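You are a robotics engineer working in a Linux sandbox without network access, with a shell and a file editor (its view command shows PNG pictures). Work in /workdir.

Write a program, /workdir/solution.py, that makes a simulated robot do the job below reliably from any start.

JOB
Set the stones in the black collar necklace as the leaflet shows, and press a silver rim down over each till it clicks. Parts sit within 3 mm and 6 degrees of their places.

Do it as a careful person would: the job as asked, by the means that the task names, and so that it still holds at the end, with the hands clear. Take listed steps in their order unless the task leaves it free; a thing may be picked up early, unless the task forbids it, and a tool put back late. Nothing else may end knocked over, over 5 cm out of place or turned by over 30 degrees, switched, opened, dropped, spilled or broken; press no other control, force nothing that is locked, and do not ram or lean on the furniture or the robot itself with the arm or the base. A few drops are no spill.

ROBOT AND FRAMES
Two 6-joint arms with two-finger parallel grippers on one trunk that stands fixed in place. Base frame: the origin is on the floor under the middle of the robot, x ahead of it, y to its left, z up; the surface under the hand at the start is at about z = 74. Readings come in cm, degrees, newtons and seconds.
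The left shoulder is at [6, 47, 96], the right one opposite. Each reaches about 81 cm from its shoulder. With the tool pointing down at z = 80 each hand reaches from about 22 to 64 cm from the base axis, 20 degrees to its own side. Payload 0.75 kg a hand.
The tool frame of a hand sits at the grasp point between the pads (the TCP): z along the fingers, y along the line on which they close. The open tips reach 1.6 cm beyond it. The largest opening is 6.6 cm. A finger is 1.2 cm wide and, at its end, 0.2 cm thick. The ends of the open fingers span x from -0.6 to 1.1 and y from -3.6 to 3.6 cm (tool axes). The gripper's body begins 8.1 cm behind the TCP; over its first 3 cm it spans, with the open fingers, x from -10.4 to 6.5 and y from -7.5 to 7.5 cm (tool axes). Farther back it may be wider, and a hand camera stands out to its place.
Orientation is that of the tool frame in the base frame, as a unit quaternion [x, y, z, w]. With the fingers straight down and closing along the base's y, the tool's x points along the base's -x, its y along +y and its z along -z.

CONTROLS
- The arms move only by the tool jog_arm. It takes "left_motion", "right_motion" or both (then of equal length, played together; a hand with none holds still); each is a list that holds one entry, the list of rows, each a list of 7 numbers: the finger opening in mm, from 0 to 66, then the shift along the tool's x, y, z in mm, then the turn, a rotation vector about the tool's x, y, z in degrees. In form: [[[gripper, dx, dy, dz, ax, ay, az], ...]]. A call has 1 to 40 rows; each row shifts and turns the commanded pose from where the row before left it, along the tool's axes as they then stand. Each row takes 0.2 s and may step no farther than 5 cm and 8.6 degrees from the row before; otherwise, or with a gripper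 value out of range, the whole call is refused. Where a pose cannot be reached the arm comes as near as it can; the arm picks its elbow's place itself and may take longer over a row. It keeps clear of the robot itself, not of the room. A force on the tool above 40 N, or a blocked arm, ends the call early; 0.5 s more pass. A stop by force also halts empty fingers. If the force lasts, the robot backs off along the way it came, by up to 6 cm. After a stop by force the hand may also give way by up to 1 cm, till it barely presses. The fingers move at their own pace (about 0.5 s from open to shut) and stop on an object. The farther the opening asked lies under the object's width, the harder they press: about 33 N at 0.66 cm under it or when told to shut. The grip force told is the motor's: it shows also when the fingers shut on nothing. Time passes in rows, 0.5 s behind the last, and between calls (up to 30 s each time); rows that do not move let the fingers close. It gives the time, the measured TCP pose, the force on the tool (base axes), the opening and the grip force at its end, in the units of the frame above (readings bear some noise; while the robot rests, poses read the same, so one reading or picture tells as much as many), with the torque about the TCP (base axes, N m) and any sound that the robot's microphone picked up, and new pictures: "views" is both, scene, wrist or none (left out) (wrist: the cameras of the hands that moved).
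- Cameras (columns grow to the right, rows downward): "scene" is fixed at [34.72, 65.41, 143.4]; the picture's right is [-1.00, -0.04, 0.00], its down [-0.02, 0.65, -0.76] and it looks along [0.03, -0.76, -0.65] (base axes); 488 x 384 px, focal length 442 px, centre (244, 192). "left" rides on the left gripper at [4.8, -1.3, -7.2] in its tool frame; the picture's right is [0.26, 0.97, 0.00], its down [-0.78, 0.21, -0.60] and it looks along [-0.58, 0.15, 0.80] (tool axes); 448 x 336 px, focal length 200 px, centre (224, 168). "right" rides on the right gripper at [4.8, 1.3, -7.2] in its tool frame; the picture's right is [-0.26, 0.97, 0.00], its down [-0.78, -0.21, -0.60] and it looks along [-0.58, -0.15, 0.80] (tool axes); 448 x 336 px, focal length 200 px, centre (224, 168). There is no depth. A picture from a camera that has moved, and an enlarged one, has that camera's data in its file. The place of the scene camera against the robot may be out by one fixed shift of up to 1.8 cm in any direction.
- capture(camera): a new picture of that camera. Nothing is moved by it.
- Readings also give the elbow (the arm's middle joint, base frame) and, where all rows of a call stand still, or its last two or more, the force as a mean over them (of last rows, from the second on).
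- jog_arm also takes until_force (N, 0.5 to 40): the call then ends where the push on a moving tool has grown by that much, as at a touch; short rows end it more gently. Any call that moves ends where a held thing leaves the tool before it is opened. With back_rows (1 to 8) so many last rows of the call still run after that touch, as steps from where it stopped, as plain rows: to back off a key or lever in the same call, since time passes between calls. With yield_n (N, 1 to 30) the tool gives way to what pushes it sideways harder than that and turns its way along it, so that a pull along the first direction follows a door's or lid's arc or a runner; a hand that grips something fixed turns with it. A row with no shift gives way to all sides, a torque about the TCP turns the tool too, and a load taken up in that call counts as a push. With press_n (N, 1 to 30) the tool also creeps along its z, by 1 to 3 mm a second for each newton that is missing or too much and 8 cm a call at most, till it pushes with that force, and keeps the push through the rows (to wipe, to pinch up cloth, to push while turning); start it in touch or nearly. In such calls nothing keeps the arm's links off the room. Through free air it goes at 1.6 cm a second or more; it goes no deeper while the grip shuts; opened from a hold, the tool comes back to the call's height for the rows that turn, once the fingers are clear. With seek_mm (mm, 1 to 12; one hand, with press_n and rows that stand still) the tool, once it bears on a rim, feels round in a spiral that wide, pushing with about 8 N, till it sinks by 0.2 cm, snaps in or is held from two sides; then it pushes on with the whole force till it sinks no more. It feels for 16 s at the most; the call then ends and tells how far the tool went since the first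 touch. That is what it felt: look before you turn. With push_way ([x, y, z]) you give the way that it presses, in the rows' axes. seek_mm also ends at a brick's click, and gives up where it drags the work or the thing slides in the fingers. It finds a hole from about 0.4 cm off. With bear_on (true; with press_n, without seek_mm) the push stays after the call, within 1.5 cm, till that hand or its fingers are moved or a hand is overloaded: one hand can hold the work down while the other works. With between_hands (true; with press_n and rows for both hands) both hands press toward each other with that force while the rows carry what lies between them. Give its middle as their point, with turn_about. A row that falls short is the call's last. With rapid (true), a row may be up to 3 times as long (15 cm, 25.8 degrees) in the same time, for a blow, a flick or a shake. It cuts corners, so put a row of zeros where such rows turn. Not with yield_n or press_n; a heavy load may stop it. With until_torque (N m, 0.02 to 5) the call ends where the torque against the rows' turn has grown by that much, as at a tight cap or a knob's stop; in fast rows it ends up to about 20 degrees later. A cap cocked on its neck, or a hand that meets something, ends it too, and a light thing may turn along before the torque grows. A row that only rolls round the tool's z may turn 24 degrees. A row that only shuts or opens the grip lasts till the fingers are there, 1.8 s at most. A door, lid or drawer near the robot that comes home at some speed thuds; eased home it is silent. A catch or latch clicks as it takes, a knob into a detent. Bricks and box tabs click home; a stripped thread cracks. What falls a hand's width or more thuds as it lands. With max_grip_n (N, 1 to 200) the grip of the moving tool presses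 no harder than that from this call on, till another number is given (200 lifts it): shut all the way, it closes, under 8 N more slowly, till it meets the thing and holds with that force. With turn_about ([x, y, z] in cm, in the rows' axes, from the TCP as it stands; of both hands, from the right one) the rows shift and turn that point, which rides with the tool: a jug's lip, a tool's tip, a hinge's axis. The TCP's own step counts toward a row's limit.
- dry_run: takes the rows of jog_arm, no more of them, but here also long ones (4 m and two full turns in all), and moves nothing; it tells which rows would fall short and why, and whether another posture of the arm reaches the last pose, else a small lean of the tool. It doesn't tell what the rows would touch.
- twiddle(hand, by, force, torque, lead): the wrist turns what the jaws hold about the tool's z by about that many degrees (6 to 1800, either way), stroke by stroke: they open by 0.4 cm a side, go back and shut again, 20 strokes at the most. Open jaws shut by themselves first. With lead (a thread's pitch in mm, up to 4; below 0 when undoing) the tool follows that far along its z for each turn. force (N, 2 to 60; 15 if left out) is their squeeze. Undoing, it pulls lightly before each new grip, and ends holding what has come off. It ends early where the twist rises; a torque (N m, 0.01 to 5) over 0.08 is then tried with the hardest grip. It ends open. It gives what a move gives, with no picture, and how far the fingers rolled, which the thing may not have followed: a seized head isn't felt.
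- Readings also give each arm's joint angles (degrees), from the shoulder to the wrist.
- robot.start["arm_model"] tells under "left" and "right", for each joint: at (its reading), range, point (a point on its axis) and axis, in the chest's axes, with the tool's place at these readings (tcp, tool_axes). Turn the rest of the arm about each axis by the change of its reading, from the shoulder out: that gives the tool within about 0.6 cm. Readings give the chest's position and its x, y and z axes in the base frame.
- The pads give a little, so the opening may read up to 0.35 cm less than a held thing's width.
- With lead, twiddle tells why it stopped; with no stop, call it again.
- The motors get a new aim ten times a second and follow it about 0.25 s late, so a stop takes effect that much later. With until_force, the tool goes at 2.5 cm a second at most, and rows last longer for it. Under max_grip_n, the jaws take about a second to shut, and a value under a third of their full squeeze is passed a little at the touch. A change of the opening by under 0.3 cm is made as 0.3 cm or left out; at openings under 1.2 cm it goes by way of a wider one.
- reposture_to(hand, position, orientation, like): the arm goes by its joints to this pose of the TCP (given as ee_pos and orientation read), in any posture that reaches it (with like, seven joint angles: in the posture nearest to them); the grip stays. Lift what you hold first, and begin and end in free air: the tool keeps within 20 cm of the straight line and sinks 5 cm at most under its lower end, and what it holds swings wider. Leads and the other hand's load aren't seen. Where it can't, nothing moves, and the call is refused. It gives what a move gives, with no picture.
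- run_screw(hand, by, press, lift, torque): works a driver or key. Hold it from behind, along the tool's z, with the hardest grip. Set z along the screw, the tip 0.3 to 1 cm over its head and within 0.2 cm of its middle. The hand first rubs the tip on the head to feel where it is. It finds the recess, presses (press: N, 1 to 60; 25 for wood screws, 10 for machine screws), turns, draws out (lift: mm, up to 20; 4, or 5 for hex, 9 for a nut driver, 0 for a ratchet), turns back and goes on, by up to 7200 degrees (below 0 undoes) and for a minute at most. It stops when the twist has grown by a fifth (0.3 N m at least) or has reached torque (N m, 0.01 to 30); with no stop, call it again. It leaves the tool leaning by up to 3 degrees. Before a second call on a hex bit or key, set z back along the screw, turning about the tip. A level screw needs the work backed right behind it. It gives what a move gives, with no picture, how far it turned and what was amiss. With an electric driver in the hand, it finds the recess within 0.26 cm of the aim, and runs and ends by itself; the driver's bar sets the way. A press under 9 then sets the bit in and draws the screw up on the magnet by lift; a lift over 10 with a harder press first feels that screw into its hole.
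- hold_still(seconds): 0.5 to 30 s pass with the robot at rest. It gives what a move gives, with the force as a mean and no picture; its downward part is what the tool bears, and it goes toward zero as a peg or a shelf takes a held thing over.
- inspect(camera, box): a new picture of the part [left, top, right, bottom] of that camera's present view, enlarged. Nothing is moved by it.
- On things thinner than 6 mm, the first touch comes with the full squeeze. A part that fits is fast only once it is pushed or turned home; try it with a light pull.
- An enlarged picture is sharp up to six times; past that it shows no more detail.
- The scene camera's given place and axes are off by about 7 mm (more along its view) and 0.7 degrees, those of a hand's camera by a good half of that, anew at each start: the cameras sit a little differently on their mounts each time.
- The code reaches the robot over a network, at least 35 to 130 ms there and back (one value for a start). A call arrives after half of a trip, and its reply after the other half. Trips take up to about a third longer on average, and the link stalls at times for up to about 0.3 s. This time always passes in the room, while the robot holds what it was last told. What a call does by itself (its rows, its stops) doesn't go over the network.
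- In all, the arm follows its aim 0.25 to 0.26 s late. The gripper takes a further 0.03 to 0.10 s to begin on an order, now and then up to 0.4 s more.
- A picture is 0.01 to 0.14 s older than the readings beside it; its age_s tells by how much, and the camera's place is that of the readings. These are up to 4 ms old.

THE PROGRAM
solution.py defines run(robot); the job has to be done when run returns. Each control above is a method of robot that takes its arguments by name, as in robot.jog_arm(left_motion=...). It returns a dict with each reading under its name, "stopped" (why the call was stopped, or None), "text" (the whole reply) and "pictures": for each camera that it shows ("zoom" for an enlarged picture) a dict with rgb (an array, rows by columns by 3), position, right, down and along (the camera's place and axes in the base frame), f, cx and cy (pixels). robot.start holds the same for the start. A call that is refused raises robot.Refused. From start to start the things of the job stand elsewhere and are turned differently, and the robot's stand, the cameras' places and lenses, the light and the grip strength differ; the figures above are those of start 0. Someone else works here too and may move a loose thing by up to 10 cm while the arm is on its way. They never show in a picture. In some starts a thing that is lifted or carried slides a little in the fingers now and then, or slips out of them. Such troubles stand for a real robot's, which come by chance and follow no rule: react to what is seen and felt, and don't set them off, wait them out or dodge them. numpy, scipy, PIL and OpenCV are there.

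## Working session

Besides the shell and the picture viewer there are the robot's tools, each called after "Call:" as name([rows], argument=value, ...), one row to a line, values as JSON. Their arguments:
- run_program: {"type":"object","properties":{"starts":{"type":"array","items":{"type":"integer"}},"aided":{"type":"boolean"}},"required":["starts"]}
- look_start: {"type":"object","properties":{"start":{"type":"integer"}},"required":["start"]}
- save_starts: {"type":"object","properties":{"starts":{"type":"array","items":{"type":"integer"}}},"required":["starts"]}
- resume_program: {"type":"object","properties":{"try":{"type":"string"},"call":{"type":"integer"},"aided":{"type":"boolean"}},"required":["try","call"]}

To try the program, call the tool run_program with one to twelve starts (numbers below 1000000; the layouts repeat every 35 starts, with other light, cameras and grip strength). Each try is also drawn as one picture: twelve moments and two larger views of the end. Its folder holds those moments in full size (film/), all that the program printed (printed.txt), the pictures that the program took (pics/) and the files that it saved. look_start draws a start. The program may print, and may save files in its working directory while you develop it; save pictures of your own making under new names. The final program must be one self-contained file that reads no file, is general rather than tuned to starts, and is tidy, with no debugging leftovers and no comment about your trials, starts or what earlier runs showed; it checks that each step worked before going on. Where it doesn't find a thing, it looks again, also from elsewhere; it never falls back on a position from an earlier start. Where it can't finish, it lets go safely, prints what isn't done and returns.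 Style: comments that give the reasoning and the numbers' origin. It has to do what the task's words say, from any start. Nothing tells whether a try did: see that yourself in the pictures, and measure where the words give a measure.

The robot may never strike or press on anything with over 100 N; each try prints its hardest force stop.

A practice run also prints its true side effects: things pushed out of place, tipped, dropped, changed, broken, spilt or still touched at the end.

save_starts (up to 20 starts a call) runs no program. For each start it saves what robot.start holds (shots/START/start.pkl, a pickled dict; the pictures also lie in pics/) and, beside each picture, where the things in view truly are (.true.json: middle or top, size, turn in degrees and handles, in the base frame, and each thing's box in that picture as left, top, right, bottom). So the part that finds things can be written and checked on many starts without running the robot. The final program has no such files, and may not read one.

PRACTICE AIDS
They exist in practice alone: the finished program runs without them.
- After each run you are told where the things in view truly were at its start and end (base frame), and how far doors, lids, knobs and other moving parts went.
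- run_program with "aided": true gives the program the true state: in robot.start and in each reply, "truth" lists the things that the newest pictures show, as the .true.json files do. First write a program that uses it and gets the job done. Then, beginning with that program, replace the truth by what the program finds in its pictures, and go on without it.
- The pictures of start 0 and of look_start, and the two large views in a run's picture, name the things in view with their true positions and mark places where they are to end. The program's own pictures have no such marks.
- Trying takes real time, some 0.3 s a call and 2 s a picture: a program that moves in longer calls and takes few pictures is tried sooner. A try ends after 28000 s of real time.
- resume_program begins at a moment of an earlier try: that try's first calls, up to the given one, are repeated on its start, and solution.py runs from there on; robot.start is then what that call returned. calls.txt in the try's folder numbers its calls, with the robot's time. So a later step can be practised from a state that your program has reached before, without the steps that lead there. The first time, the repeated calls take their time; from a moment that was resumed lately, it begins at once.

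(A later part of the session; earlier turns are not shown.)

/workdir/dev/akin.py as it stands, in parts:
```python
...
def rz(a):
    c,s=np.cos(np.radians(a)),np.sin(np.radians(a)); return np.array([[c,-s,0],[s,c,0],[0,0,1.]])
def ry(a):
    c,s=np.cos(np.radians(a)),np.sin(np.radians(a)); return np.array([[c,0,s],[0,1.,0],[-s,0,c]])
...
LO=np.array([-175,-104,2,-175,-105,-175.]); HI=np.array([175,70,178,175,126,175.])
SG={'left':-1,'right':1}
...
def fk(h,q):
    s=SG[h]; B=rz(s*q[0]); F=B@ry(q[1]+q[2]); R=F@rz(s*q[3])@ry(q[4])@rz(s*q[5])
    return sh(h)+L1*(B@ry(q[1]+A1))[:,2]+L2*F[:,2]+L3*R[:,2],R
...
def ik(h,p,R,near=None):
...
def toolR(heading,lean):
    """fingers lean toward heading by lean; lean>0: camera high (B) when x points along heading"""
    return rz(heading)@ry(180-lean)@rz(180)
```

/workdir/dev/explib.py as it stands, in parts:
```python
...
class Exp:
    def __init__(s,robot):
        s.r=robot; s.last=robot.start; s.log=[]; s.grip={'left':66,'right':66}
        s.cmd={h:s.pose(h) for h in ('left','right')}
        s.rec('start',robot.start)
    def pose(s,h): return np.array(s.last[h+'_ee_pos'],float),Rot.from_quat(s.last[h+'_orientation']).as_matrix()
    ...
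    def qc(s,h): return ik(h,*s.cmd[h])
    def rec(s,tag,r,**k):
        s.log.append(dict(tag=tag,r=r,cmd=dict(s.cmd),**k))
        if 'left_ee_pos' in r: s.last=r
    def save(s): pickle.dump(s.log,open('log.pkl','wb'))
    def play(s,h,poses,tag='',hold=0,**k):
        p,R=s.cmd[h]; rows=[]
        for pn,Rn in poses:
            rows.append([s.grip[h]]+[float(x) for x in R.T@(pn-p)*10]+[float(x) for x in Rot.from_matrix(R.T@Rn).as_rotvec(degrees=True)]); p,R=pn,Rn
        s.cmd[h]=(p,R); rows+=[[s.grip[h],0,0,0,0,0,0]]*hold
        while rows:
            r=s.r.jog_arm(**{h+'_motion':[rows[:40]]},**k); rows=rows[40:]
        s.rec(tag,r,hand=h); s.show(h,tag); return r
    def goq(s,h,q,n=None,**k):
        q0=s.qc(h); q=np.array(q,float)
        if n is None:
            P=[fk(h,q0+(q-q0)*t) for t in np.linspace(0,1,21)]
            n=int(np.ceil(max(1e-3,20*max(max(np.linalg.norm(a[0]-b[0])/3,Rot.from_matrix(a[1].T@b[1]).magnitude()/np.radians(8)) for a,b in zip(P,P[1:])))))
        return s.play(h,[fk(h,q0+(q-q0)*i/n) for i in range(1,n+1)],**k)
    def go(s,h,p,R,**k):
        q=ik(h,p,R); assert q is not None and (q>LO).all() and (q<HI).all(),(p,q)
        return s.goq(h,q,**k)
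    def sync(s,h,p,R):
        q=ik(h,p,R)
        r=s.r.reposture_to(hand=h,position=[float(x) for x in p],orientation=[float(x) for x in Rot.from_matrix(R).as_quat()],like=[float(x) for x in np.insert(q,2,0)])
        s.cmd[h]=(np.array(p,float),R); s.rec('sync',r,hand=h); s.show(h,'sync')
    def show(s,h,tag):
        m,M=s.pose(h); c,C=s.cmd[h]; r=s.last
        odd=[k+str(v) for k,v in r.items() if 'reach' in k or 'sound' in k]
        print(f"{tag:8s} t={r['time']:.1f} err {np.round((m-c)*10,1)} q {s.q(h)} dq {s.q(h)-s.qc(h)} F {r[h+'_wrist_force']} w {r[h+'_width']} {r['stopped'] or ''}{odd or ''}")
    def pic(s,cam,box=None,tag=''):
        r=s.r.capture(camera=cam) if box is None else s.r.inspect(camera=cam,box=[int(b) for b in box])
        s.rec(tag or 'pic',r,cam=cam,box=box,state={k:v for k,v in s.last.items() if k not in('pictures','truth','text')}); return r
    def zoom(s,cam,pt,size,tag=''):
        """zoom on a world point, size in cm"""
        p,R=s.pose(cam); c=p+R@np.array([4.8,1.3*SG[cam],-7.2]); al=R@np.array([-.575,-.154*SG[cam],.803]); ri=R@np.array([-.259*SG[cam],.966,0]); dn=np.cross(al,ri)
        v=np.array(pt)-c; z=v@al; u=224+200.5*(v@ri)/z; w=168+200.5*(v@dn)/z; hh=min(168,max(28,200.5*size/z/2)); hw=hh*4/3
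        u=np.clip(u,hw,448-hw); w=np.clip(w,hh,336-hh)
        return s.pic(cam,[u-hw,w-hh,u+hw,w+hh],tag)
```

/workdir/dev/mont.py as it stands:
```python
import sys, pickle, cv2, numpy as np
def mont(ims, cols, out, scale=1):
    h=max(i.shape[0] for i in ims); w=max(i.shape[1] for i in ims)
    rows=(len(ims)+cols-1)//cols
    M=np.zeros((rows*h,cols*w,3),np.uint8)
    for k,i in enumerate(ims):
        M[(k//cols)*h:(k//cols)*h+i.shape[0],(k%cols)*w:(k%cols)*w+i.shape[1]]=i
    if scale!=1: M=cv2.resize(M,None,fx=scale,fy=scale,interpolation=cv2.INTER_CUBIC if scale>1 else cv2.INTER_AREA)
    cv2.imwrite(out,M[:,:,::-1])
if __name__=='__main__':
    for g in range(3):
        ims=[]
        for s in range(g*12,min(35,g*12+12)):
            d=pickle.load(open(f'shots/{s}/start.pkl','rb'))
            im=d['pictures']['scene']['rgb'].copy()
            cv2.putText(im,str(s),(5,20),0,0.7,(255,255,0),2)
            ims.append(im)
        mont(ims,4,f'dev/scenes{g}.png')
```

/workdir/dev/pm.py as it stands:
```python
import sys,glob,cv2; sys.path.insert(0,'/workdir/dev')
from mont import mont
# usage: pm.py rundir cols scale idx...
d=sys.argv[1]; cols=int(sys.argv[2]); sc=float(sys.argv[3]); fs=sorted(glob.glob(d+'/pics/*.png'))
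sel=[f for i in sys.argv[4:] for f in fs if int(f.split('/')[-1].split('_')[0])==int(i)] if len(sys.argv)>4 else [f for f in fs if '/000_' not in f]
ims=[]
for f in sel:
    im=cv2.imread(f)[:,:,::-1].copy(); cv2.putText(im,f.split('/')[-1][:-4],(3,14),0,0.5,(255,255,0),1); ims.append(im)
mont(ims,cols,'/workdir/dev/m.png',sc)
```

```bash
cd /workdir; python3 -c "import matplotlib" ; head -4 runs/006_start12/printed.txt; python3 -c "
import pickle,numpy as np,sys
sys.path.insert(0,'dev'); from akin import *
np.set_printoptions(suppress=True,precision=1,linewidth=250)
for s in (12,3,25):
  L=pickle.load(open(f'runs/006_start{s}/log.pkl','rb'))
  for j in range(5):
    X=[l for l in L if l['tag'].startswith(f'j{j} ')]
    q=np.array([ik('left',np.array(l['r']['left_ee_pos']),Rot.from_quat(l['r']['left_orientation']).as_matrix()) for l in X]);c=np.array([ik('left',*l['cmd']['left']) for l in X])
    q=np.array([np.array(l['r']['left_joint angles'])[J] for l in X])
    print(s,j,' '.join('%3.0f'%(10*v) for v in (q-c)[:,j]))
"
```

```text
sync     t=1.7 err [-0.3  0.7 -5.6] q [ 26.6 -11.2 125.2   0.1  67.7  26.5] dq [ 0.03  1.59 -0.34  0.1   0.45 -0.07] F [10.2, 7.5, 2.0] w 6.59 
sync     t=2.9 err [-1.3 -0.8  0.2] q [48.  16.8 88.7  0.1 74.8 47.7] dq [ 0.18  0.17 -0.27  0.1   0.4  -0.12] F [1.0, -3.2, 4.8] w 6.59 
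B        t=6.5 err [-6.4  4.2 -8.5] q [ 41.9  35.7  82.5  22.1  38.7 136.6] dq [ 0.18  0.13  1.02 -0.43  0.51 -0.36] F [-11.5, 9.3, 2.1] w 6.59 
j0 1     t=7.3 err [-4.6  4.4 -8.5] q [ 41.8  35.8  82.4  22.3  38.4 136.7] dq [-0.03  0.23  0.92 -0.23  0.21 -0.26] F [-9.0, 8.8, 2.6] w 6.59 
12 0  -0  -1  -2  -2  -2  -2  -2  -2  -1   0   1   1   0   1   1   1   1   2   2   2   1   2   2   1  -0  -1  -1  -1  -1  -2  -3  -2
12 1   3  -0   1   3   3   4   3   1   8  12  17  22  26  28  29  29  28  29  28  27  28  27  29  30  25  20  16  11   6   3   4   6
12 2  -1  -0  -2  -3   1  -0  -2  -3   1   5   3   2   5   7   6   4   4   4   4   4   7   6   4   5   1  -2  -2  -4  -2  -3  -3  -2
12 3  -4  -1  -5  -2  -6  -4  -2  -5  -2  -2  -1   2   3  -2   1   3  -3   2   6  -1   2   1   4   4  -2  -1  -4  -0  -3  -1  -5   1
12 4  -3  -5  -0  -2  -5  -1  -1  -2   0   2   5   2   5   2   5   3   6   2   5   0   3   6   2   5   2  -0  -3   1  -1  -3  -5   1
3 0  -0  -1  -2  -2  -3  -1  -1  -2  -0   1   1   1   2   2   1   1   1   2   2   1   1   3   3   3   2   1  -1  -1   0   0  -1  -1
3 1   3  -0   1   1  -2   0   2   1   6  10  15  20  24  29  29  28  28  31  30  30  29  30  28  28  22  17  13   8   4   5   5   3
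3 2  -2  -0  -2  -4  -4  -2  -2  -5  -0   4   1   5  -0   4   3   6   3   7   7   9   6   8   4   5   2  -1  -2  -2   0  -0   1   1
3 3  -4   0   0  -2  -5   0  -4  -7  -4  -4  -0   4   7  -1   1   3  -1   3  -1   2   5   1   5   1  -3  -3  -7  -3  -6  -5  -6  -0
3 4   1  -2  -2  -0  -2   0  -3  -0   2   3   6   4   7   1   4   2   5  -1   2   0   3  -0   3  -0  -3  -3  -4  -3  -5  -0  -3  -4
25 0  -0  -1  -2  -1  -1  -2  -2  -2  -1  -1   0   0  -1  -0  -0  -0  -0   0   0   1   1   2   1   1  -0  -1  -3  -3  -2  -3  -2  -1
25 1   4   3   4   6   3   2   5   3   8  12  17  22  25  28  27  27  27  28  29  28  28  28  28  26  21  16  12   7   4   5   4   7
25 2   0  -1  -2   0  -2  -0  -0  -1   3   6   7   7   5   5   5   3   4   4   4   1   4   3   3   4  -1  -4  -3   0  -3   1   2  -1
25 3  -1  -1  -4  -7   1  -3  -6   2  -3   1  -0   3  -2   5   1   5  -1   3  -3   1   4  -3  -0   2  -2  -4  -1  -0  -1  -2  -5   2
25 4  -3  -3  -4  -4  -5  -7  -1  -1   2   3   6   4   2   4   3   6   5   4   7   7   5   3   6   3  -0   1  -2  -4   4   2  -0  -2Traceback (most recent call last):
  File "<string>", line 1, in <module>
    import matplotlib
ModuleNotFoundError: No module named 'matplotlib'
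```

```bash
cd /workdir; sed -i 's/^        print(f"{tag:8s}/        print(file=s.out,end="\\n",*[f"{tag:8s}/; s/{odd or \x27\x27}")$/{odd or \x27\x27}"])/; s/s.r=robot; s.last/s.out=open("out.txt","w",buffering=1); s.r=robot; s.last/' dev/explib.py; grep -n "print" dev/explib.py; cat > dev/e3.py <<'E'
def run(robot):
    e=Exp(robot)
    e.sync('right',np.array([30,-35,95.]),ry(180))
    h='left'
    e.sync(h,np.array([35,15,95.]),ry(180))
    e.go(h,np.array([46,5,90.]),toolR(-70,30),tag='B')
    e.go(h,np.array([46,5,84.]),toolR(-70,30),tag='B')
    for i in range(6): e.play(h,[],hold=1,tag='zero')
    for i in range(2): e.play(h,[],hold=20,tag='zero20')
    for i in range(8):
        p,R=e.cmd[h]; e.play(h,[(p+[0,0,-0.0002],R)],tag='tiny')
    for i in range(8):
        p,R=e.cmd[h]; e.play(h,[(p+[0,0,-0.03],R)],tag='z.3')
    for i in range(8):
        p,R=e.cmd[h]; e.play(h,[(p+[0.03,0.03,0],R)],tag='xy.3')
    for i in range(6):
        p,R=e.cmd[h]; e.play(h,[(p+np.array([0,0,-0.03])*k,R) for k in range(1,11)],tag='z10x.3')
    for i in range(3):
        p,R=e.cmd[h]; e.play(h,[(p+[0,0,-0.3],R)],tag='z3')
    r=robot.hold_still(seconds=10); e.rec('hold',r); e.show(h,'hold')
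    r=robot.hold_still(seconds=30); e.rec('hold',r); e.show(h,'hold')
    e.save()
E
cat dev/akin.py dev/explib.py dev/e3.py > solution.py
```

```text
2:np.set_printoptions(suppress=True,precision=2,linewidth=220)
39:        print(file=s.out,end="\n",*[f"{tag:8s} t={r['time']:.1f} err {np.round((m-c)*10,1)} q {s.q(h)} dq {s.q(h)-s.qc(h)} F {r[h+'_wrist_force']} w {r[h+'_width']} {r['stopped'] or ''}{odd or ''}"])
```

Call:
run_program(starts=[12])

```text
start 12: the program ran to its end; ended at 101 s after 47 calls; force stops 0; side effects: none; picture: runs/007_start12/film.png
truly, at the start (base frame, cm): large purple stone middle [55.2, 15.7, 75.8], turned 96.0 degrees; medium teal stone middle [42.0, -7.9, 75.7], turned 142.0 degrees; medium teal stone middle [60.0, 12.3, 75.7], turned 25.0 degrees; small red stone middle [63.5, 16.3, 75.7], turned 10.0 degrees; small red stone middle [28.4, 13.6, 74.6], turned 108.0 degrees; tiny blue stone middle [39.3, 8.3, 74.5], turned -61.0 degrees; tiny blue stone middle [42.6, 32.6, 74.5], turned -79.0 degrees; large silver rim middle [44.2, -20.3, 75.5], turned 27.0 degrees; medium silver rim middle [47.7, -28.5, 75.3], turned -8.0 degrees; medium silver rim middle [63.3, -23.3, 75.5], turned -70.0 degrees; small silver rim middle [36.0, -15.2, 74.4], turned 0.0 degrees; small silver rim middle [40.9, 3.5, 75.2], turned -128.0 degrees; tiny silver rim middle [45.8, -14.6, 75.5], turned -157.0 degrees; tiny silver rim middle [39.0, -3.6, 74.4], turned -133.0 degrees; black collar necklace middle [55.2, 0.0, 75.5], turned -90.0 degrees; medium yellow stone middle [46.0, 18.8, 75.7], turned -90.0 degrees
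truly, at the end (base frame, cm): large purple stone middle [55.2, 15.7, 75.8], turned 96.0 degrees; medium teal stone middle [42.0, -7.9, 75.7], turned 142.0 degrees; medium teal stone middle [60.0, 12.3, 75.7], turned 25.0 degrees; small red stone middle [63.5, 16.3, 75.7], turned 10.0 degrees; small red stone middle [28.4, 13.6, 74.6], turned 108.0 degrees; tiny blue stone middle [39.3, 8.3, 74.5], turned -61.0 degrees; tiny blue stone middle [42.6, 32.6, 74.5], turned -79.0 degrees; large silver rim middle [44.2, -20.3, 75.5], turned 27.0 degrees; medium silver rim middle [47.7, -28.5, 75.3], turned -8.0 degrees; medium silver rim middle [63.3, -23.3, 75.5], turned -70.0 degrees; small silver rim middle [36.0, -15.2, 74.4], turned 0.0 degrees; small silver rim middle [40.9, 3.5, 75.2], turned -128.0 degrees; tiny silver rim middle [45.8, -14.6, 75.5], turned -157.0 degrees; tiny silver rim middle [39.0, -3.6, 74.4], turned -133.0 degrees; black collar necklace middle [55.2, 0.0, 75.5], turned -90.0 degrees; collar stone board middle [53.5, 0.0, 74.8], turned -90.0 degrees
```

```bash
cd /workdir; cut -c1-175 runs/007_start12/out.txt
```

```text
sync     t=1.7 err [-0.4  0.5 -6.4] q [ 26.7 -11.  125.2   0.   67.7  26.6] dq [ 0.13  1.79 -0.34  0.    0.45  0.03] F [10.3, 7.5, 1.9] w 6.59 
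sync     t=2.9 err [-1.2 -1.   0. ] q [48.  16.8 88.7  0.1 74.7 47.7] dq [ 0.18  0.17 -0.27  0.1   0.3  -0.12] F [1.0, -3.2, 4.8] w 6.59 
B        t=6.5 err [-6.2  4.6 -8.7] q [ 41.9  32.2  80.5  19.7  43.6 139.6] dq [ 0.18 -0.08  1.51 -0.4   0.03 -0.56] F [-13.0, 10.7, 0.5] w 6.59 
B        t=7.7 err [-1.8  1.2 -3.5] q [ 41.8  37.7  82.4  23.6  36.1 135.3] dq [ 0.08  0.25  0.09 -0.36  0.41  0.13] F [2.5, -3.4, 5.5] w 6.59 
zero     t=8.5 err [-2.   1.4 -5.1] q [ 41.8  37.8  82.4  23.7  36.  135.2] dq [ 0.08  0.35  0.09 -0.26  0.31  0.03] F [1.6, -1.7, 4.3] w 6.59 
zero     t=9.4 err [-2.   1.6 -5.4] q [ 41.8  37.9  82.4  23.7  36.  135.2] dq [ 0.08  0.45  0.09 -0.26  0.31  0.03] F [0.5, -1.5, 4.1] w 6.59 
zero     t=10.2 err [-2.1  1.7 -5.6] q [ 41.8  37.9  82.4  23.7  36.  135.2] dq [ 0.08  0.45  0.09 -0.26  0.31  0.03] F [0.6, -0.2, 4.0] w 6.59 
zero     t=11.0 err [-2.2  1.9 -5.7] q [ 41.8  37.9  82.5  23.7  36.  135.2] dq [ 0.08  0.45  0.19 -0.26  0.31  0.03] F [-1.1, -0.4, 4.5] w 6.59 
zero     t=11.8 err [-2.3  2.1 -5.9] q [ 41.7  37.9  82.5  23.7  36.  135.2] dq [-0.02  0.45  0.19 -0.26  0.31  0.03] F [0.3, -0.7, 3.9] w 6.59 
zero     t=12.6 err [-2.3  2.2 -6.2] q [ 41.7  37.9  82.5  23.7  36.  135.2] dq [-0.02  0.45  0.19 -0.26  0.31  0.03] F [-1.1, -0.3, 3.3] w 6.59 
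zero20   t=17.2 err [-2.4  2.4 -7.6] q [ 41.7  38.   82.6  23.7  35.9 135.2] dq [-0.02  0.55  0.29 -0.26  0.21  0.03] F [-1.1, 1.4, 3.8] w 6.59 
zero20   t=21.9 err [-2.8  2.9 -8.4] q [ 41.7  38.1  82.6  23.7  35.9 135.2] dq [-0.02  0.65  0.29 -0.26  0.21  0.03] F [-2.8, 1.3, 2.7] w 6.59 
tiny     t=22.7 err [-2.8  2.9 -8.6] q [ 41.7  38.1  82.6  23.7  35.9 135.2] dq [-0.02  0.64  0.29 -0.26  0.21  0.03] F [-1.5, 1.5, 3.8] w 6.59 
tiny     t=23.5 err [-2.8  2.9 -8.7] q [ 41.7  38.1  82.6  23.7  35.9 135.2] dq [-0.02  0.64  0.29 -0.26  0.21  0.03] F [-1.5, 0.8, 2.8] w 6.59 
tiny     t=24.3 err [-2.8  3.  -8.8] q [ 41.7  38.1  82.6  23.7  35.9 135.2] dq [-0.02  0.64  0.28 -0.26  0.21  0.03] F [-1.7, 1.8, 2.6] w 6.59 
tiny     t=25.1 err [-2.8  3.  -8.9] q [ 41.7  38.1  82.6  23.7  35.9 135.2] dq [-0.02  0.64  0.28 -0.26  0.21  0.03] F [-2.0, 1.6, 2.0] w 6.59 
tiny     t=26.0 err [-2.7  2.8 -9.1] q [ 41.7  38.1  82.6  23.7  35.9 135.2] dq [-0.02  0.64  0.28 -0.26  0.21  0.03] F [-2.1, 1.8, 2.6] w 6.59 
tiny     t=26.8 err [-2.7  2.9 -9.2] q [ 41.7  38.1  82.6  23.7  35.9 135.2] dq [-0.02  0.64  0.28 -0.26  0.21  0.03] F [-1.5, 2.4, 2.8] w 6.59 
tiny     t=27.6 err [-2.7  2.9 -9.3] q [ 41.7  38.1  82.7  23.7  35.9 135.2] dq [-0.02  0.64  0.38 -0.26  0.21  0.03] F [-1.2, 2.0, 2.9] w 6.59 
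tiny     t=28.4 err [-2.7  2.9 -9.4] q [ 41.7  38.1  82.7  23.7  35.9 135.2] dq [-0.02  0.64  0.38 -0.26  0.21  0.03] F [-2.1, 1.4, 2.0] w 6.59 
z.3      t=29.3 err [-2.7  2.9 -9.2] q [ 41.7  38.1  82.7  23.7  35.8 135.2] dq [-0.02  0.61  0.37 -0.28  0.15  0.06] F [-3.0, 1.0, 2.3] w 6.59 
z.3      t=30.1 err [-2.8  3.  -9. ] q [ 41.7  38.2  82.7  23.7  35.8 135.2] dq [-0.02  0.68  0.36 -0.31  0.19  0.09] F [-2.4, 1.2, 1.3] w 6.59 
z.3      t=30.9 err [-2.7  3.  -8.6] q [ 41.7  38.2  82.7  23.7  35.8 135.2] dq [-0.02  0.65  0.35 -0.33  0.22  0.12] F [-3.3, 3.2, 2.5] w 6.59 
z.3      t=31.7 err [-2.7  2.9 -8.4] q [ 41.7  38.2  82.7  23.7  35.8 135.2] dq [-0.02  0.63  0.34 -0.35  0.26  0.14] F [-2.5, 2.8, 3.1] w 6.59 
z.3      t=32.5 err [-2.7  2.9 -8.2] q [ 41.7  38.2  82.7  23.7  35.8 135.2] dq [-0.02  0.6   0.33 -0.37  0.3   0.17] F [-1.5, 2.2, 2.3] w 6.59 
z.3      t=33.4 err [-2.7  2.9 -7.9] q [ 41.7  38.2  82.6  23.7  35.8 135.2] dq [-0.02  0.57  0.22 -0.4   0.33  0.2 ] F [-2.7, 2.8, 2.8] w 6.59 
z.3      t=34.2 err [-2.6  2.8 -7.7] q [ 41.7  38.2  82.6  23.8  35.8 135.2] dq [-0.02  0.54  0.21 -0.32  0.37  0.23] F [-2.6, 1.9, 3.2] w 6.59 
z.3      t=35.0 err [-2.6  2.8 -7.5] q [ 41.7  38.2  82.6  23.8  35.7 135.2] dq [-0.02  0.51  0.2  -0.34  0.3   0.26] F [-2.3, 2.6, 4.0] w 6.59 
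xy.3     t=35.8 err [-2.9  2.5 -7.6] q [ 41.7  38.2  82.6  23.8  35.7 135.2] dq [ 0.03  0.5   0.21 -0.37  0.28  0.32] F [-2.3, 2.7, 3.8] w 6.59 
xy.3     t=36.6 err [-3.3  2.3 -8. ] q [ 41.7  38.3  82.7  23.9  35.7 135. ] dq [ 0.08  0.6   0.32 -0.3   0.26  0.18] F [-2.7, 2.2, 3.9] w 6.59 
xy.3     t=37.5 err [-3.4  1.7 -7.9] q [ 41.7  38.3  82.7  24.   35.6 134.8] dq [ 0.13  0.59  0.33 -0.23  0.14  0.05] F [3.3, -4.0, 4.0] w 6.59 
xy.3     t=38.3 err [-3.8  1.6 -8.2] q [ 41.7  38.3  82.7  24.   35.6 134.8] dq [ 0.18  0.59  0.34 -0.25  0.12  0.11] F [2.1, -2.4, 2.8] w 6.59 
xy.3     t=39.1 err [-3.4  1.7 -8.3] q [ 41.6  38.3  82.7  24.   35.6 134.7] dq [ 0.13  0.58  0.34 -0.28  0.1   0.08] F [2.1, -4.1, 3.3] w 6.59 
xy.3     t=39.9 err [-3.4  2.  -8.4] q [ 41.5  38.3  82.8  24.1  35.6 134.5] dq [ 0.08  0.58  0.45 -0.21  0.08 -0.06] F [3.2, -3.6, 2.2] w 6.59 
xy.3     t=40.8 err [-3.8  1.9 -8.6] q [ 41.5  38.3  82.8  24.1  35.6 134.5] dq [ 0.13  0.58  0.46 -0.24  0.06  0.01] F [1.6, -2.8, 2.6] w 6.59 
xy.3     t=41.6 err [-4.1  1.7 -8.8] q [ 41.5  38.3  82.8  24.1  35.6 134.5] dq [ 0.18  0.57  0.47 -0.26  0.04  0.07] F [-4.4, 2.5, 2.0] w 6.59 
z10x.3   t=44.2 err [-3.6  1.5 -5.9] q [ 41.5  38.3  82.8  24.3  35.4 134.2] dq [ 0.18  0.27  0.37 -0.3   0.2   0.05] F [-0.6, -0.2, 4.3] w 6.59 
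z10x.3   t=46.9 err [-3.2  1.6 -6.7] q [ 41.4  38.7  82.9  24.6  35.  133.8] dq [ 0.08  0.37  0.38 -0.23  0.15 -0.06] F [-1.1, 1.7, 4.3] w 6.59 
z10x.3   t=49.5 err [-3.1  1.6 -6.7] q [ 41.4  39.1  82.9  24.9  34.6 133.5] dq [ 0.08  0.46  0.3  -0.17  0.11 -0.07] F [-0.9, -0.3, 5.0] w 6.59 
z10x.3   t=52.1 err [-2.9  1.8 -6.1] q [ 41.4  39.3  83.1  25.2  34.2 133.1] dq [ 0.08  0.35  0.42 -0.11  0.06 -0.17] F [2.7, -2.6, 4.7] w 6.59 
z10x.3   t=54.8 err [-2.8  1.9 -6.8] q [ 41.4  39.7  83.2  25.6  33.7 132.7] dq [ 0.08  0.44  0.44  0.04 -0.09 -0.28] F [1.9, -2.5, 5.2] w 6.59 
z10x.3   t=57.4 err [-3.   2.2 -9. ] q [ 41.4  40.2  83.3  25.9  33.2 132.2] dq [ 0.08  0.63  0.48  0.09 -0.25 -0.48] F [-0.1, -0.5, 5.2] w 6.59 
z3       t=58.2 err [-2.9  2.3 -7.7] q [ 41.4  40.4  83.4  26.2  32.8 131.8] dq [ 0.08  0.51  0.51  0.14 -0.31 -0.58] F [4.4, -2.7, 4.8] w 6.59 
z3       t=59.0 err [-2.8  2.2 -7.4] q [ 41.4  40.7  83.4  26.4  32.6 131.6] dq [ 0.08  0.48  0.46  0.08 -0.17 -0.47] F [1.7, -2.3, 4.0] w 6.59 
z3       t=59.9 err [-2.6  2.  -7.1] q [ 41.3  41.   83.5  26.7  32.2 131.3] dq [-0.02  0.46  0.51  0.12 -0.23 -0.46] F [2.7, -3.8, 4.6] w 6.59 
hold     t=70.5 err [ -3.3   3.8 -10.4] q [ 41.3  41.2  83.8  26.8  32.1 131.3] dq [-0.02  0.66  0.81  0.22 -0.33 -0.46] F [-0.8, -1.1, 2.8] w 6.59 
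hold     t=101.1 err [ -4.4   5.2 -14.4] q [ 41.3  41.5  83.9  26.8  31.9 131.2] dq [-0.02  0.96  0.91  0.22 -0.53 -0.56] F [-1.0, 1.3, 1.2] w 6.59 
```

```bash
cd /workdir; cat > dev/e4.py <<'E'
def run(robot):
    e=Exp(robot); rng=np.random.default_rng(1)
    for h in ('left','right'):
        o='right' if h=='left' else 'left'
        e.sync(o,np.array([28,-42.*SG[o],97.]),ry(180))
        e.sync(h,np.array([33,-15.*SG[h],97.]),ry(180))
        n=0
        while n<30:
            p=np.array([rng.uniform(30,56),-SG[h]*rng.uniform(-5,30),rng.uniform(86,96)])
            hd=rng.uniform(-180,180); R=toolR(hd,rng.uniform(-30,35))
            q=ik(h,p,R)
            if q is None or (q<LO+8).any() or (q>HI-8).any() or q[2]<30 or q[4]<15 or abs(q[3])>80: continue
            c=p+R@np.array([4.8,0,-7.2]); v=R@np.array([-.3,0,.95]); t=c+v*(75-c[2])/v[2]
            if not(36<t[0]<58 and abs(t[1])<22): continue
            P=[fk(h,e.qc(h)+(q-e.qc(h))*t)[0] for t in np.linspace(0,1,11)]
            if min(a[2] for a in P)<84 or max(a[0] for a in P)>58: continue
            e.goq(h,q,tag='cal',hold=3); e.pic(h); n+=1
        e.go(h,np.array([33,-15.*SG[h],97.]),ry(180))
    e.save()
E
cat dev/akin.py dev/explib.py dev/e4.py > solution.py
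```

```text
(no output)
```

Call:
run_program(starts=[12,25,7], aided=true)

```text
start 12: the program ran to its end; ended at 259 s after 128 calls; force stops 0; side effects: none; picture: runs/008_start12/film.png
truly, at the start (base frame, cm): large purple stone middle [55.2, 15.7, 75.8], turned 96.0 degrees; medium teal stone middle [42.0, -7.9, 75.7], turned 142.0 degrees; medium teal stone middle [60.0, 12.3, 75.7], turned 25.0 degrees; small red stone middle [63.5, 16.3, 75.7], turned 10.0 degrees; small red stone middle [28.4, 13.6, 74.6], turned 108.0 degrees; tiny blue stone middle [39.3, 8.3, 74.5], turned -61.0 degrees; tiny blue stone middle [42.6, 32.6, 74.5], turned -79.0 degrees; large silver rim middle [44.2, -20.3, 75.5], turned 27.0 degrees; medium silver rim middle [47.7, -28.5, 75.3], turned -8.0 degrees; medium silver rim middle [63.3, -23.3, 75.5], turned -70.0 degrees; small silver rim middle [36.0, -15.2, 74.4], turned 0.0 degrees; small silver rim middle [40.9, 3.5, 75.2], turned -128.0 degrees; tiny silver rim middle [45.8, -14.6, 75.5], turned -157.0 degrees; tiny silver rim middle [39.0, -3.6, 74.4], turned -133.0 degrees; black collar necklace middle [55.2, 0.0, 75.5], turned -90.0 degrees; medium yellow stone middle [46.0, 18.8, 75.7], turned -90.0 degrees
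truly, at the end (base frame, cm): large purple stone middle [55.2, 15.7, 75.8], turned 96.0 degrees; medium teal stone middle [42.0, -7.9, 75.7], turned 142.0 degrees; medium teal stone middle [60.0, 12.3, 75.7], turned 25.0 degrees; small red stone middle [63.5, 16.3, 75.7], turned 10.0 degrees; small red stone middle [28.4, 13.6, 74.6], turned 108.0 degrees; tiny blue stone middle [39.3, 8.3, 74.5], turned -61.0 degrees; tiny blue stone middle [42.6, 32.6, 74.5], turned -79.0 degrees; large silver rim middle [44.2, -20.3, 75.5], turned 27.0 degrees; medium silver rim middle [47.7, -28.5, 75.3], turned -8.0 degrees; medium silver rim middle [63.3, -23.3, 75.5], turned -70.0 degrees; small silver rim middle [36.0, -15.2, 74.4], turned 0.0 degrees; small silver rim middle [40.9, 3.5, 75.2], turned -128.0 degrees; tiny silver rim middle [45.8, -14.6, 75.5], turned -157.0 degrees; tiny silver rim middle [39.0, -3.6, 74.4], turned -133.0 degrees; black collar necklace middle [55.2, 0.0, 75.5], turned -90.0 degrees; collar stone board middle [53.5, 0.0, 74.8], turned -90.0 degrees

start 25: the program ran to its end; ended at 254 s after 128 calls; force stops 0; side effects: none; picture: runs/008_start25/film.png
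truly, at the start (base frame, cm): large purple stone middle [41.9, 4.9, 75.8], turned 103.0 degrees; medium teal stone middle [60.1, 13.9, 75.7], turned -14.0 degrees; medium teal stone middle [26.8, 8.1, 74.6], turned 8.0 degrees; small red stone middle [62.8, 22.0, 75.7], turned 22.0 degrees; small red stone middle [47.0, 31.8, 74.6], turned 48.0 degrees; tiny blue stone middle [60.3, 6.7, 75.6], turned 153.0 degrees; tiny blue stone middle [54.8, 12.3, 75.6], turned 159.0 degrees; large silver rim middle [60.9, -24.6, 75.5], turned -55.0 degrees; medium silver rim middle [41.1, -39.2, 74.4], turned -54.0 degrees; medium silver rim middle [40.9, -2.5, 75.2], turned 22.0 degrees; small silver rim middle [48.5, -30.9, 75.5], turned -47.0 degrees; small silver rim middle [44.8, -21.6, 75.5], turned 29.0 degrees; tiny silver rim middle [48.7, -39.3, 74.4], turned -8.0 degrees; tiny silver rim middle [57.5, -32.3, 75.5], turned 152.0 degrees; medium yellow stone middle [46.0, 13.8, 75.7], turned -90.0 degrees; black collar necklace middle [55.2, -5.0, 75.5], turned -90.0 degrees
truly, at the end (base frame, cm): large purple stone middle [41.9, 4.9, 75.8], turned 103.0 degrees; medium teal stone middle [60.1, 13.9, 75.7], turned -14.0 degrees; medium teal stone middle [26.8, 8.1, 74.6], turned 8.0 degrees; small red stone middle [62.8, 22.0, 75.7], turned 22.0 degrees; small red stone middle [47.0, 31.8, 74.6], turned 48.0 degrees; tiny blue stone middle [60.3, 6.7, 75.6], turned 153.0 degrees; tiny blue stone middle [54.8, 12.3, 75.6], turned 159.0 degrees; large silver rim middle [60.9, -24.6, 75.5], turned -55.0 degrees; medium silver rim middle [41.1, -39.2, 74.4], turned -54.0 degrees; medium silver rim middle [40.9, -2.5, 75.2], turned 22.0 degrees; small silver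 rim middle [48.5, -30.9, 75.5], turned -47.0 degrees; small silver rim middle [44.8, -21.6, 75.5], turned 29.0 degrees; tiny silver rim middle [48.7, -39.3, 74.4], turned -8.0 degrees; tiny silver rim middle [57.5, -32.3, 75.5], turned 152.0 degrees; black collar necklace middle [55.2, -5.0, 75.5], turned -90.0 degrees; collar stone board middle [53.5, -5.0, 74.8], turned -90.0 degrees

start 7: the program ran to its end; ended at 254 s after 128 calls; force stops 0; side effects: none; picture: runs/008_start7/film.png
truly, at the start (base frame, cm): large purple stone middle [39.9, 26.5, 74.7], turned 131.0 degrees; medium teal stone middle [29.0, 13.1, 74.6], turned -25.0 degrees; medium teal stone middle [54.4, 31.9, 74.6], turned 41.0 degrees; small red stone middle [38.8, -5.2, 74.6], turned -146.0 degrees; small red stone middle [63.9, 16.7, 75.7], turned 74.0 degrees; tiny blue stone middle [63.6, 12.9, 75.6], turned -53.0 degrees; tiny blue stone middle [42.3, 7.1, 75.6], turned 173.0 degrees; large silver rim middle [32.7, -14.1, 74.4], turned -65.0 degrees; medium silver rim middle [41.6, 2.4, 75.5], turned 19.0 degrees; medium silver rim middle [58.9, -35.6, 74.4], turned -23.0 degrees; small silver rim middle [57.5, -19.1, 75.5], turned 35.0 degrees; small silver rim middle [42.4, -24.5, 75.5], turned -17.0 degrees; tiny silver rim middle [63.0, -22.8, 75.5], turned -115.0 degrees; tiny silver rim middle [34.2, 4.6, 74.4], turned -8.0 degrees; medium yellow stone middle [46.0, 18.8, 75.7], turned -90.0 degrees; black collar necklace middle [55.2, 0.0, 75.5], turned -90.0 degrees
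truly, at the end (base frame, cm): large purple stone middle [39.9, 26.5, 74.7], turned 131.0 degrees; medium teal stone middle [54.4, 31.9, 74.6], turned 41.0 degrees; small red stone middle [38.8, -5.2, 74.6], turned -146.0 degrees; small red stone middle [63.9, 16.7, 75.7], turned 74.0 degrees; tiny blue stone middle [63.6, 12.9, 75.6], turned -53.0 degrees; tiny blue stone middle [42.3, 7.1, 75.6], turned 173.0 degrees; large silver rim middle [32.7, -14.1, 74.4], turned -65.0 degrees; medium silver rim middle [41.6, 2.4, 75.5], turned 19.0 degrees; medium silver rim middle [58.9, -35.6, 74.4], turned -23.0 degrees; small silver rim middle [57.5, -19.1, 75.5], turned 35.0 degrees; small silver rim middle [42.4, -24.5, 75.5], turned -17.0 degrees; tiny silver rim middle [63.0, -22.8, 75.5], turned -115.0 degrees; tiny silver rim middle [34.2, 4.6, 74.4], turned -8.0 degrees; black collar necklace middle [55.2, 0.0, 75.5], turned -90.0 degrees; collar stone board middle [53.5, 0.0, 74.8], turned -90.0 degrees; medium yellow stone middle [46.0, 18.8, 75.7], turned -90.0 degrees
```

```bash
cd /workdir; cat > dev/cal1.py <<'E'
import pickle,numpy as np,sys,cv2
sys.path.insert(0,'/workdir/dev'); from akin import *
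from scipy.optimize import least_squares
np.set_printoptions(suppress=True,precision=2,linewidth=250)
def camRt(p): return np.array([p['right'],p['down'],p['along']]).T,np.array(p['position'])
def load(run):
    L=pickle.load(open(run+'/log.pkl','rb')); out=[]
    for l in L:
        if 'cam' not in l: continue
        h=l['cam']; p=l['r']['pictures'][h]; T=[t for t in l['r']['truth'] if 'box' in t and ('stone' in t['name'] or 'rim' in t['name']) and 'board' not in t['name']]
        X=[];U=[]
        for t in T:
            b=t['box']
            if b[0]<1 or b[1]<1 or b[2]>446 or b[3]>334: continue
            X.append(t['centre']); U.append([(b[0]+b[2])/2,(b[1]+b[3])/2])
        out.append(dict(h=h,p=p,X=np.array(X),U=np.array(U),st=l['state'],q=np.array(l['state'][h+'_joint angles'])[J]))
    return out
def proj(R,t,X,p):
    v=(X-t)@R; return v[:,:2]/v[:,2:]*p['f']+[p['cx'],p['cy']]
if __name__=='__main__':
  for s in (12,25):
    for d in load(f'runs/008_start{s}')[::2]:
        if len(d['X'])<7: continue
        R,t=camRt(d['p']); h=d['h']
        tp=np.array(d['st'][h+'_ee_pos']); TR=Rot.from_quat(d['st'][h+'_orientation']).as_matrix()
        def res(x):
            E=Rot.from_rotvec(x[:3],degrees=True).as_matrix()
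            return (proj(E@R,tp+E@(t-tp)+x[3:],d['X'],d['p'])-d['U']).ravel()
        f=least_squares(res,np.zeros(6),loss='soft_l1',f_scale=.7); f=least_squares(res,f.x,loss='cauchy',f_scale=.7)
        B=rz(SG[h]*d['q'][0])
        print(s,h[0],len(d['X']),d['q'].round(0),'rotarm',B.T@f.x[:3],'shift',B.T@f.x[3:],'rottool',TR.T@f.x[:3],'med %.2f'%np.median(np.abs(f.fun)),np.median(f.fun.reshape(-1,2),0))
E
python3 dev/cal1.py
```

```text
(no output)
```

```bash
cd /workdir; python3 -c "
import pickle
L=pickle.load(open('runs/008_start12/log.pkl','rb'))
l=[l for l in L if 'cam' in l]
print(len(l)); print(l[0]['r']['truth'][:3]); print(l[0]['r'].keys()); print([len(a['r']['truth']) for a in l])"; ls runs/008_start12/pics | head; du -sh runs; df -h /workdir
```

```text
60
[{'name': 'large purple stone', 'centre': [55.2, 15.7, 75.8], 'size': [2.6, 2.6, 1.3], 'yaw': 96.0, 'tilt': 0, 'foot_top_z': [75.1, 76.4]}, {'name': 'medium teal stone', 'centre': [42.0, -7.9, 75.7], 'size': [2.2, 2.2, 1.2], 'yaw': 142.0, 'tilt': 0, 'foot_top_z': [75.1, 76.3]}, {'name': 'medium teal stone', 'centre': [60.0, 12.3, 75.7], 'size': [2.2, 2.2, 1.2], 'yaw': 25.0, 'tilt': 0, 'foot_top_z': [75.1, 76.3]}]
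dict_keys(['stopped', 'text', 'taken', 'truth', 'pictures'])
[16, 16, 16, 16, 16, 16, 16, 16, 16, 16, 16, 16, 16, 16, 16, 16, 16, 16, 16, 16, 16, 16, 16, 16, 16, 16, 16, 16, 16, 16, 16, 16, 16, 16, 16, 16, 16, 16, 16, 16, 16, 16, 16, 16, 16, 16, 16, 16, 16, 16, 16, 16, 16, 16, 16, 16, 16, 16, 16, 16]
000_left.json
000_left.png
000_right.json
000_right.png
000_scene.json
000_scene.png
005_left.json
005_left.png
007_left.json
007_left.png
182M	runs
Filesystem      Size  Used Avail Use% Mounted on
/dev/vda        252G  1.6G   80G   2% /
```

```bash
cd /workdir; cat >> dev/explib.py <<'E'
    def settle(s,h,p,R,n=3,tag='settle'):
        qd=ik(h,p,R); s.goq(h,qd-np.array([0,1.5,0.3,0,0,0]),tag=tag)
        for i in range(n):
            s.goq(h,s.qc(h)+0.8*(qd-ik(h,*s.pose(h))),tag=tag,n=2)
E
cat > dev/e5.py <<'E'
def run(robot):
    e=Exp(robot)
    e.sync('right',np.array([28,-42,97.]),ry(180))
    e.sync('left',np.array([28,42,97.]),ry(180))
    r=e.pic('scene',[215,155,300,222]); r=e.pic('scene',[215,180,300,247])
    for h,L in (('left',[((55.2,15.7,75.8),-35),((39.3,8.3,74.5),-50),((39,-3.6,74.4),-57),((40.9,3.5,75.2),-50),((42.6,32.6,74.5),-20),((49,3.7,75.7),-45)]),('right',[((36,-15.2,74.4),45),((44.2,-20.3,75.5),35),((42,-7.9,75.7),45),((48,-3.7,75.7),45)])):
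        e.sync(h,np.array([33,-15.*SG[h],97.]),ry(180))
        for pt,hd in L:
            R=toolR(hd+180,-42); d=rz(hd)[:,0]
            p=np.array(pt)-d*1.5; p[2]=78.6
            e.go(h,p+[0,0,7],R); e.settle(h,p,R); e.zoom(h,pt,4.6); e.go(h,p+[0,0,7],R)
        for pt,hd in L[-1:]:
            for dh in (-30,30):
              for lean in (15,34):
                R=toolR(hd+dh,lean); p=np.array(pt); p[2]=82
                if ik(h,p+[0,0,3],R) is None: continue
                e.go(h,np.array([36,-10.*SG[h],92.]),R); e.go(h,p+[0,0,3],R); e.settle(h,p,R); e.pic(h); e.zoom(h,(52,0,75.5),14);  e.zoom(h,pt,5)
        e.go(h,np.array([33,-15.*SG[h],97.]),ry(180)); e.go(h,np.array([28,-42.*SG[h],97.]),ry(180))
    e.save()
E
cat dev/akin.py dev/explib.py dev/e5.py > solution.py
```

```text
(no output)
```

Call:
run_program(starts=[12], aided=true)

```text
start 12: the program crashed; ended at 43 s after 37 calls; force stops 1, the hardest at 40 N; side effects: none; picture: runs/009_start12/film.png
truly, at the start (base frame, cm): large purple stone middle [55.2, 15.7, 75.8], turned 96.0 degrees; medium teal stone middle [42.0, -7.9, 75.7], turned 142.0 degrees; medium teal stone middle [60.0, 12.3, 75.7], turned 25.0 degrees; small red stone middle [63.5, 16.3, 75.7], turned 10.0 degrees; small red stone middle [28.4, 13.6, 74.6], turned 108.0 degrees; tiny blue stone middle [39.3, 8.3, 74.5], turned -61.0 degrees; tiny blue stone middle [42.6, 32.6, 74.5], turned -79.0 degrees; large silver rim middle [44.2, -20.3, 75.5], turned 27.0 degrees; medium silver rim middle [47.7, -28.5, 75.3], turned -8.0 degrees; medium silver rim middle [63.3, -23.3, 75.5], turned -70.0 degrees; small silver rim middle [36.0, -15.2, 74.4], turned 0.0 degrees; small silver rim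 middle [40.9, 3.5, 75.2], turned -128.0 degrees; tiny silver rim middle [45.8, -14.6, 75.5], turned -157.0 degrees; tiny silver rim middle [39.0, -3.6, 74.4], turned -133.0 degrees; black collar necklace middle [55.2, 0.0, 75.5], turned -90.0 degrees; medium yellow stone middle [46.0, 18.8, 75.7], turned -90.0 degrees
truly, at the end (base frame, cm): large purple stone middle [55.3, 15.6, 75.8], turned 96.0 degrees; medium teal stone middle [42.1, -8.0, 75.7], turned 142.0 degrees; medium teal stone middle [60.1, 12.2, 75.7], turned 26.0 degrees; small red stone middle [63.6, 16.2, 75.7], turned 10.0 degrees; small red stone middle [28.4, 13.6, 74.6], turned 108.0 degrees; tiny blue stone middle [39.3, 8.3, 74.5], turned -61.0 degrees; tiny blue stone middle [42.6, 32.6, 74.5], turned -79.0 degrees; large silver rim middle [44.3, -20.4, 75.5], turned 27.0 degrees; medium silver rim middle [47.8, -28.5, 75.3], turned -10.0 degrees; medium silver rim middle [63.4, -23.4, 75.5], turned -70.0 degrees; small silver rim middle [36.0, -15.2, 74.4], turned 0.0 degrees; small silver rim middle [40.5, 3.0, 75.0], turned -144.0 degrees; tiny silver rim middle [45.9, -14.7, 75.5], turned -157.0 degrees; tiny silver rim middle [39.0, -3.6, 74.4], turned -133.0 degrees; medium yellow stone middle [46.1, 18.7, 75.7], turned -90.0 degrees; small green stone middle [59.1, 24.0, 75.7], turned -90.0 degrees
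Traceback (most recent call last):
  File "solution.py", line 97, in run
    e.go(h,p+[0,0,7],R); e.settle(h,p,R); e.zoom(h,pt,4.6); e.go(h,p+[0,0,7],R)
                         ~~~~~~~~^^^^^^^
  File "solution.py", line 86, in settle
    s.goq(h,s.qc(h)+0.8*(qd-ik(h,*s.pose(h))),tag=tag,n=2)
    ~~~~~^^^^^^^^^^^^^^^^^^^^^^^^^^^^^^^^^^^^^^^^^^^^^^^^^
  File "solution.py", line 62, in goq
    return s.play(h,[fk(h,q0+(q-q0)*i/n) for i in range(1,n+1)],**k)
           ~~~~~~^^^^^^^^^^^^^^^^^^^^^^^^^^^^^^^^^^^^^^^^^^^^^^^^^^^
  File "solution.py", line 55, in play
    r=s.r.jog_arm(**{h+'_motion':[rows[:40]]},**k); rows=rows[40:]
Refused: row 1 steps farther than a row can; nothing moved
```

```bash
cd /workdir; ls runs/009_start12/pics/*.png | xargs -n1 basename | tr '\n' ' '; python3 dev/pm.py runs/009_start12 4 1 $(ls runs/009_start12/pics/*zoom.png | xargs -n1 basename | cut -c1-3 | head -8)
```

```text
000_left.png 000_right.png 000_scene.png 003_zoom.png 004_zoom.png 013_zoom.png 021_zoom.png 030_zoom.png 038_zoom.png 
```

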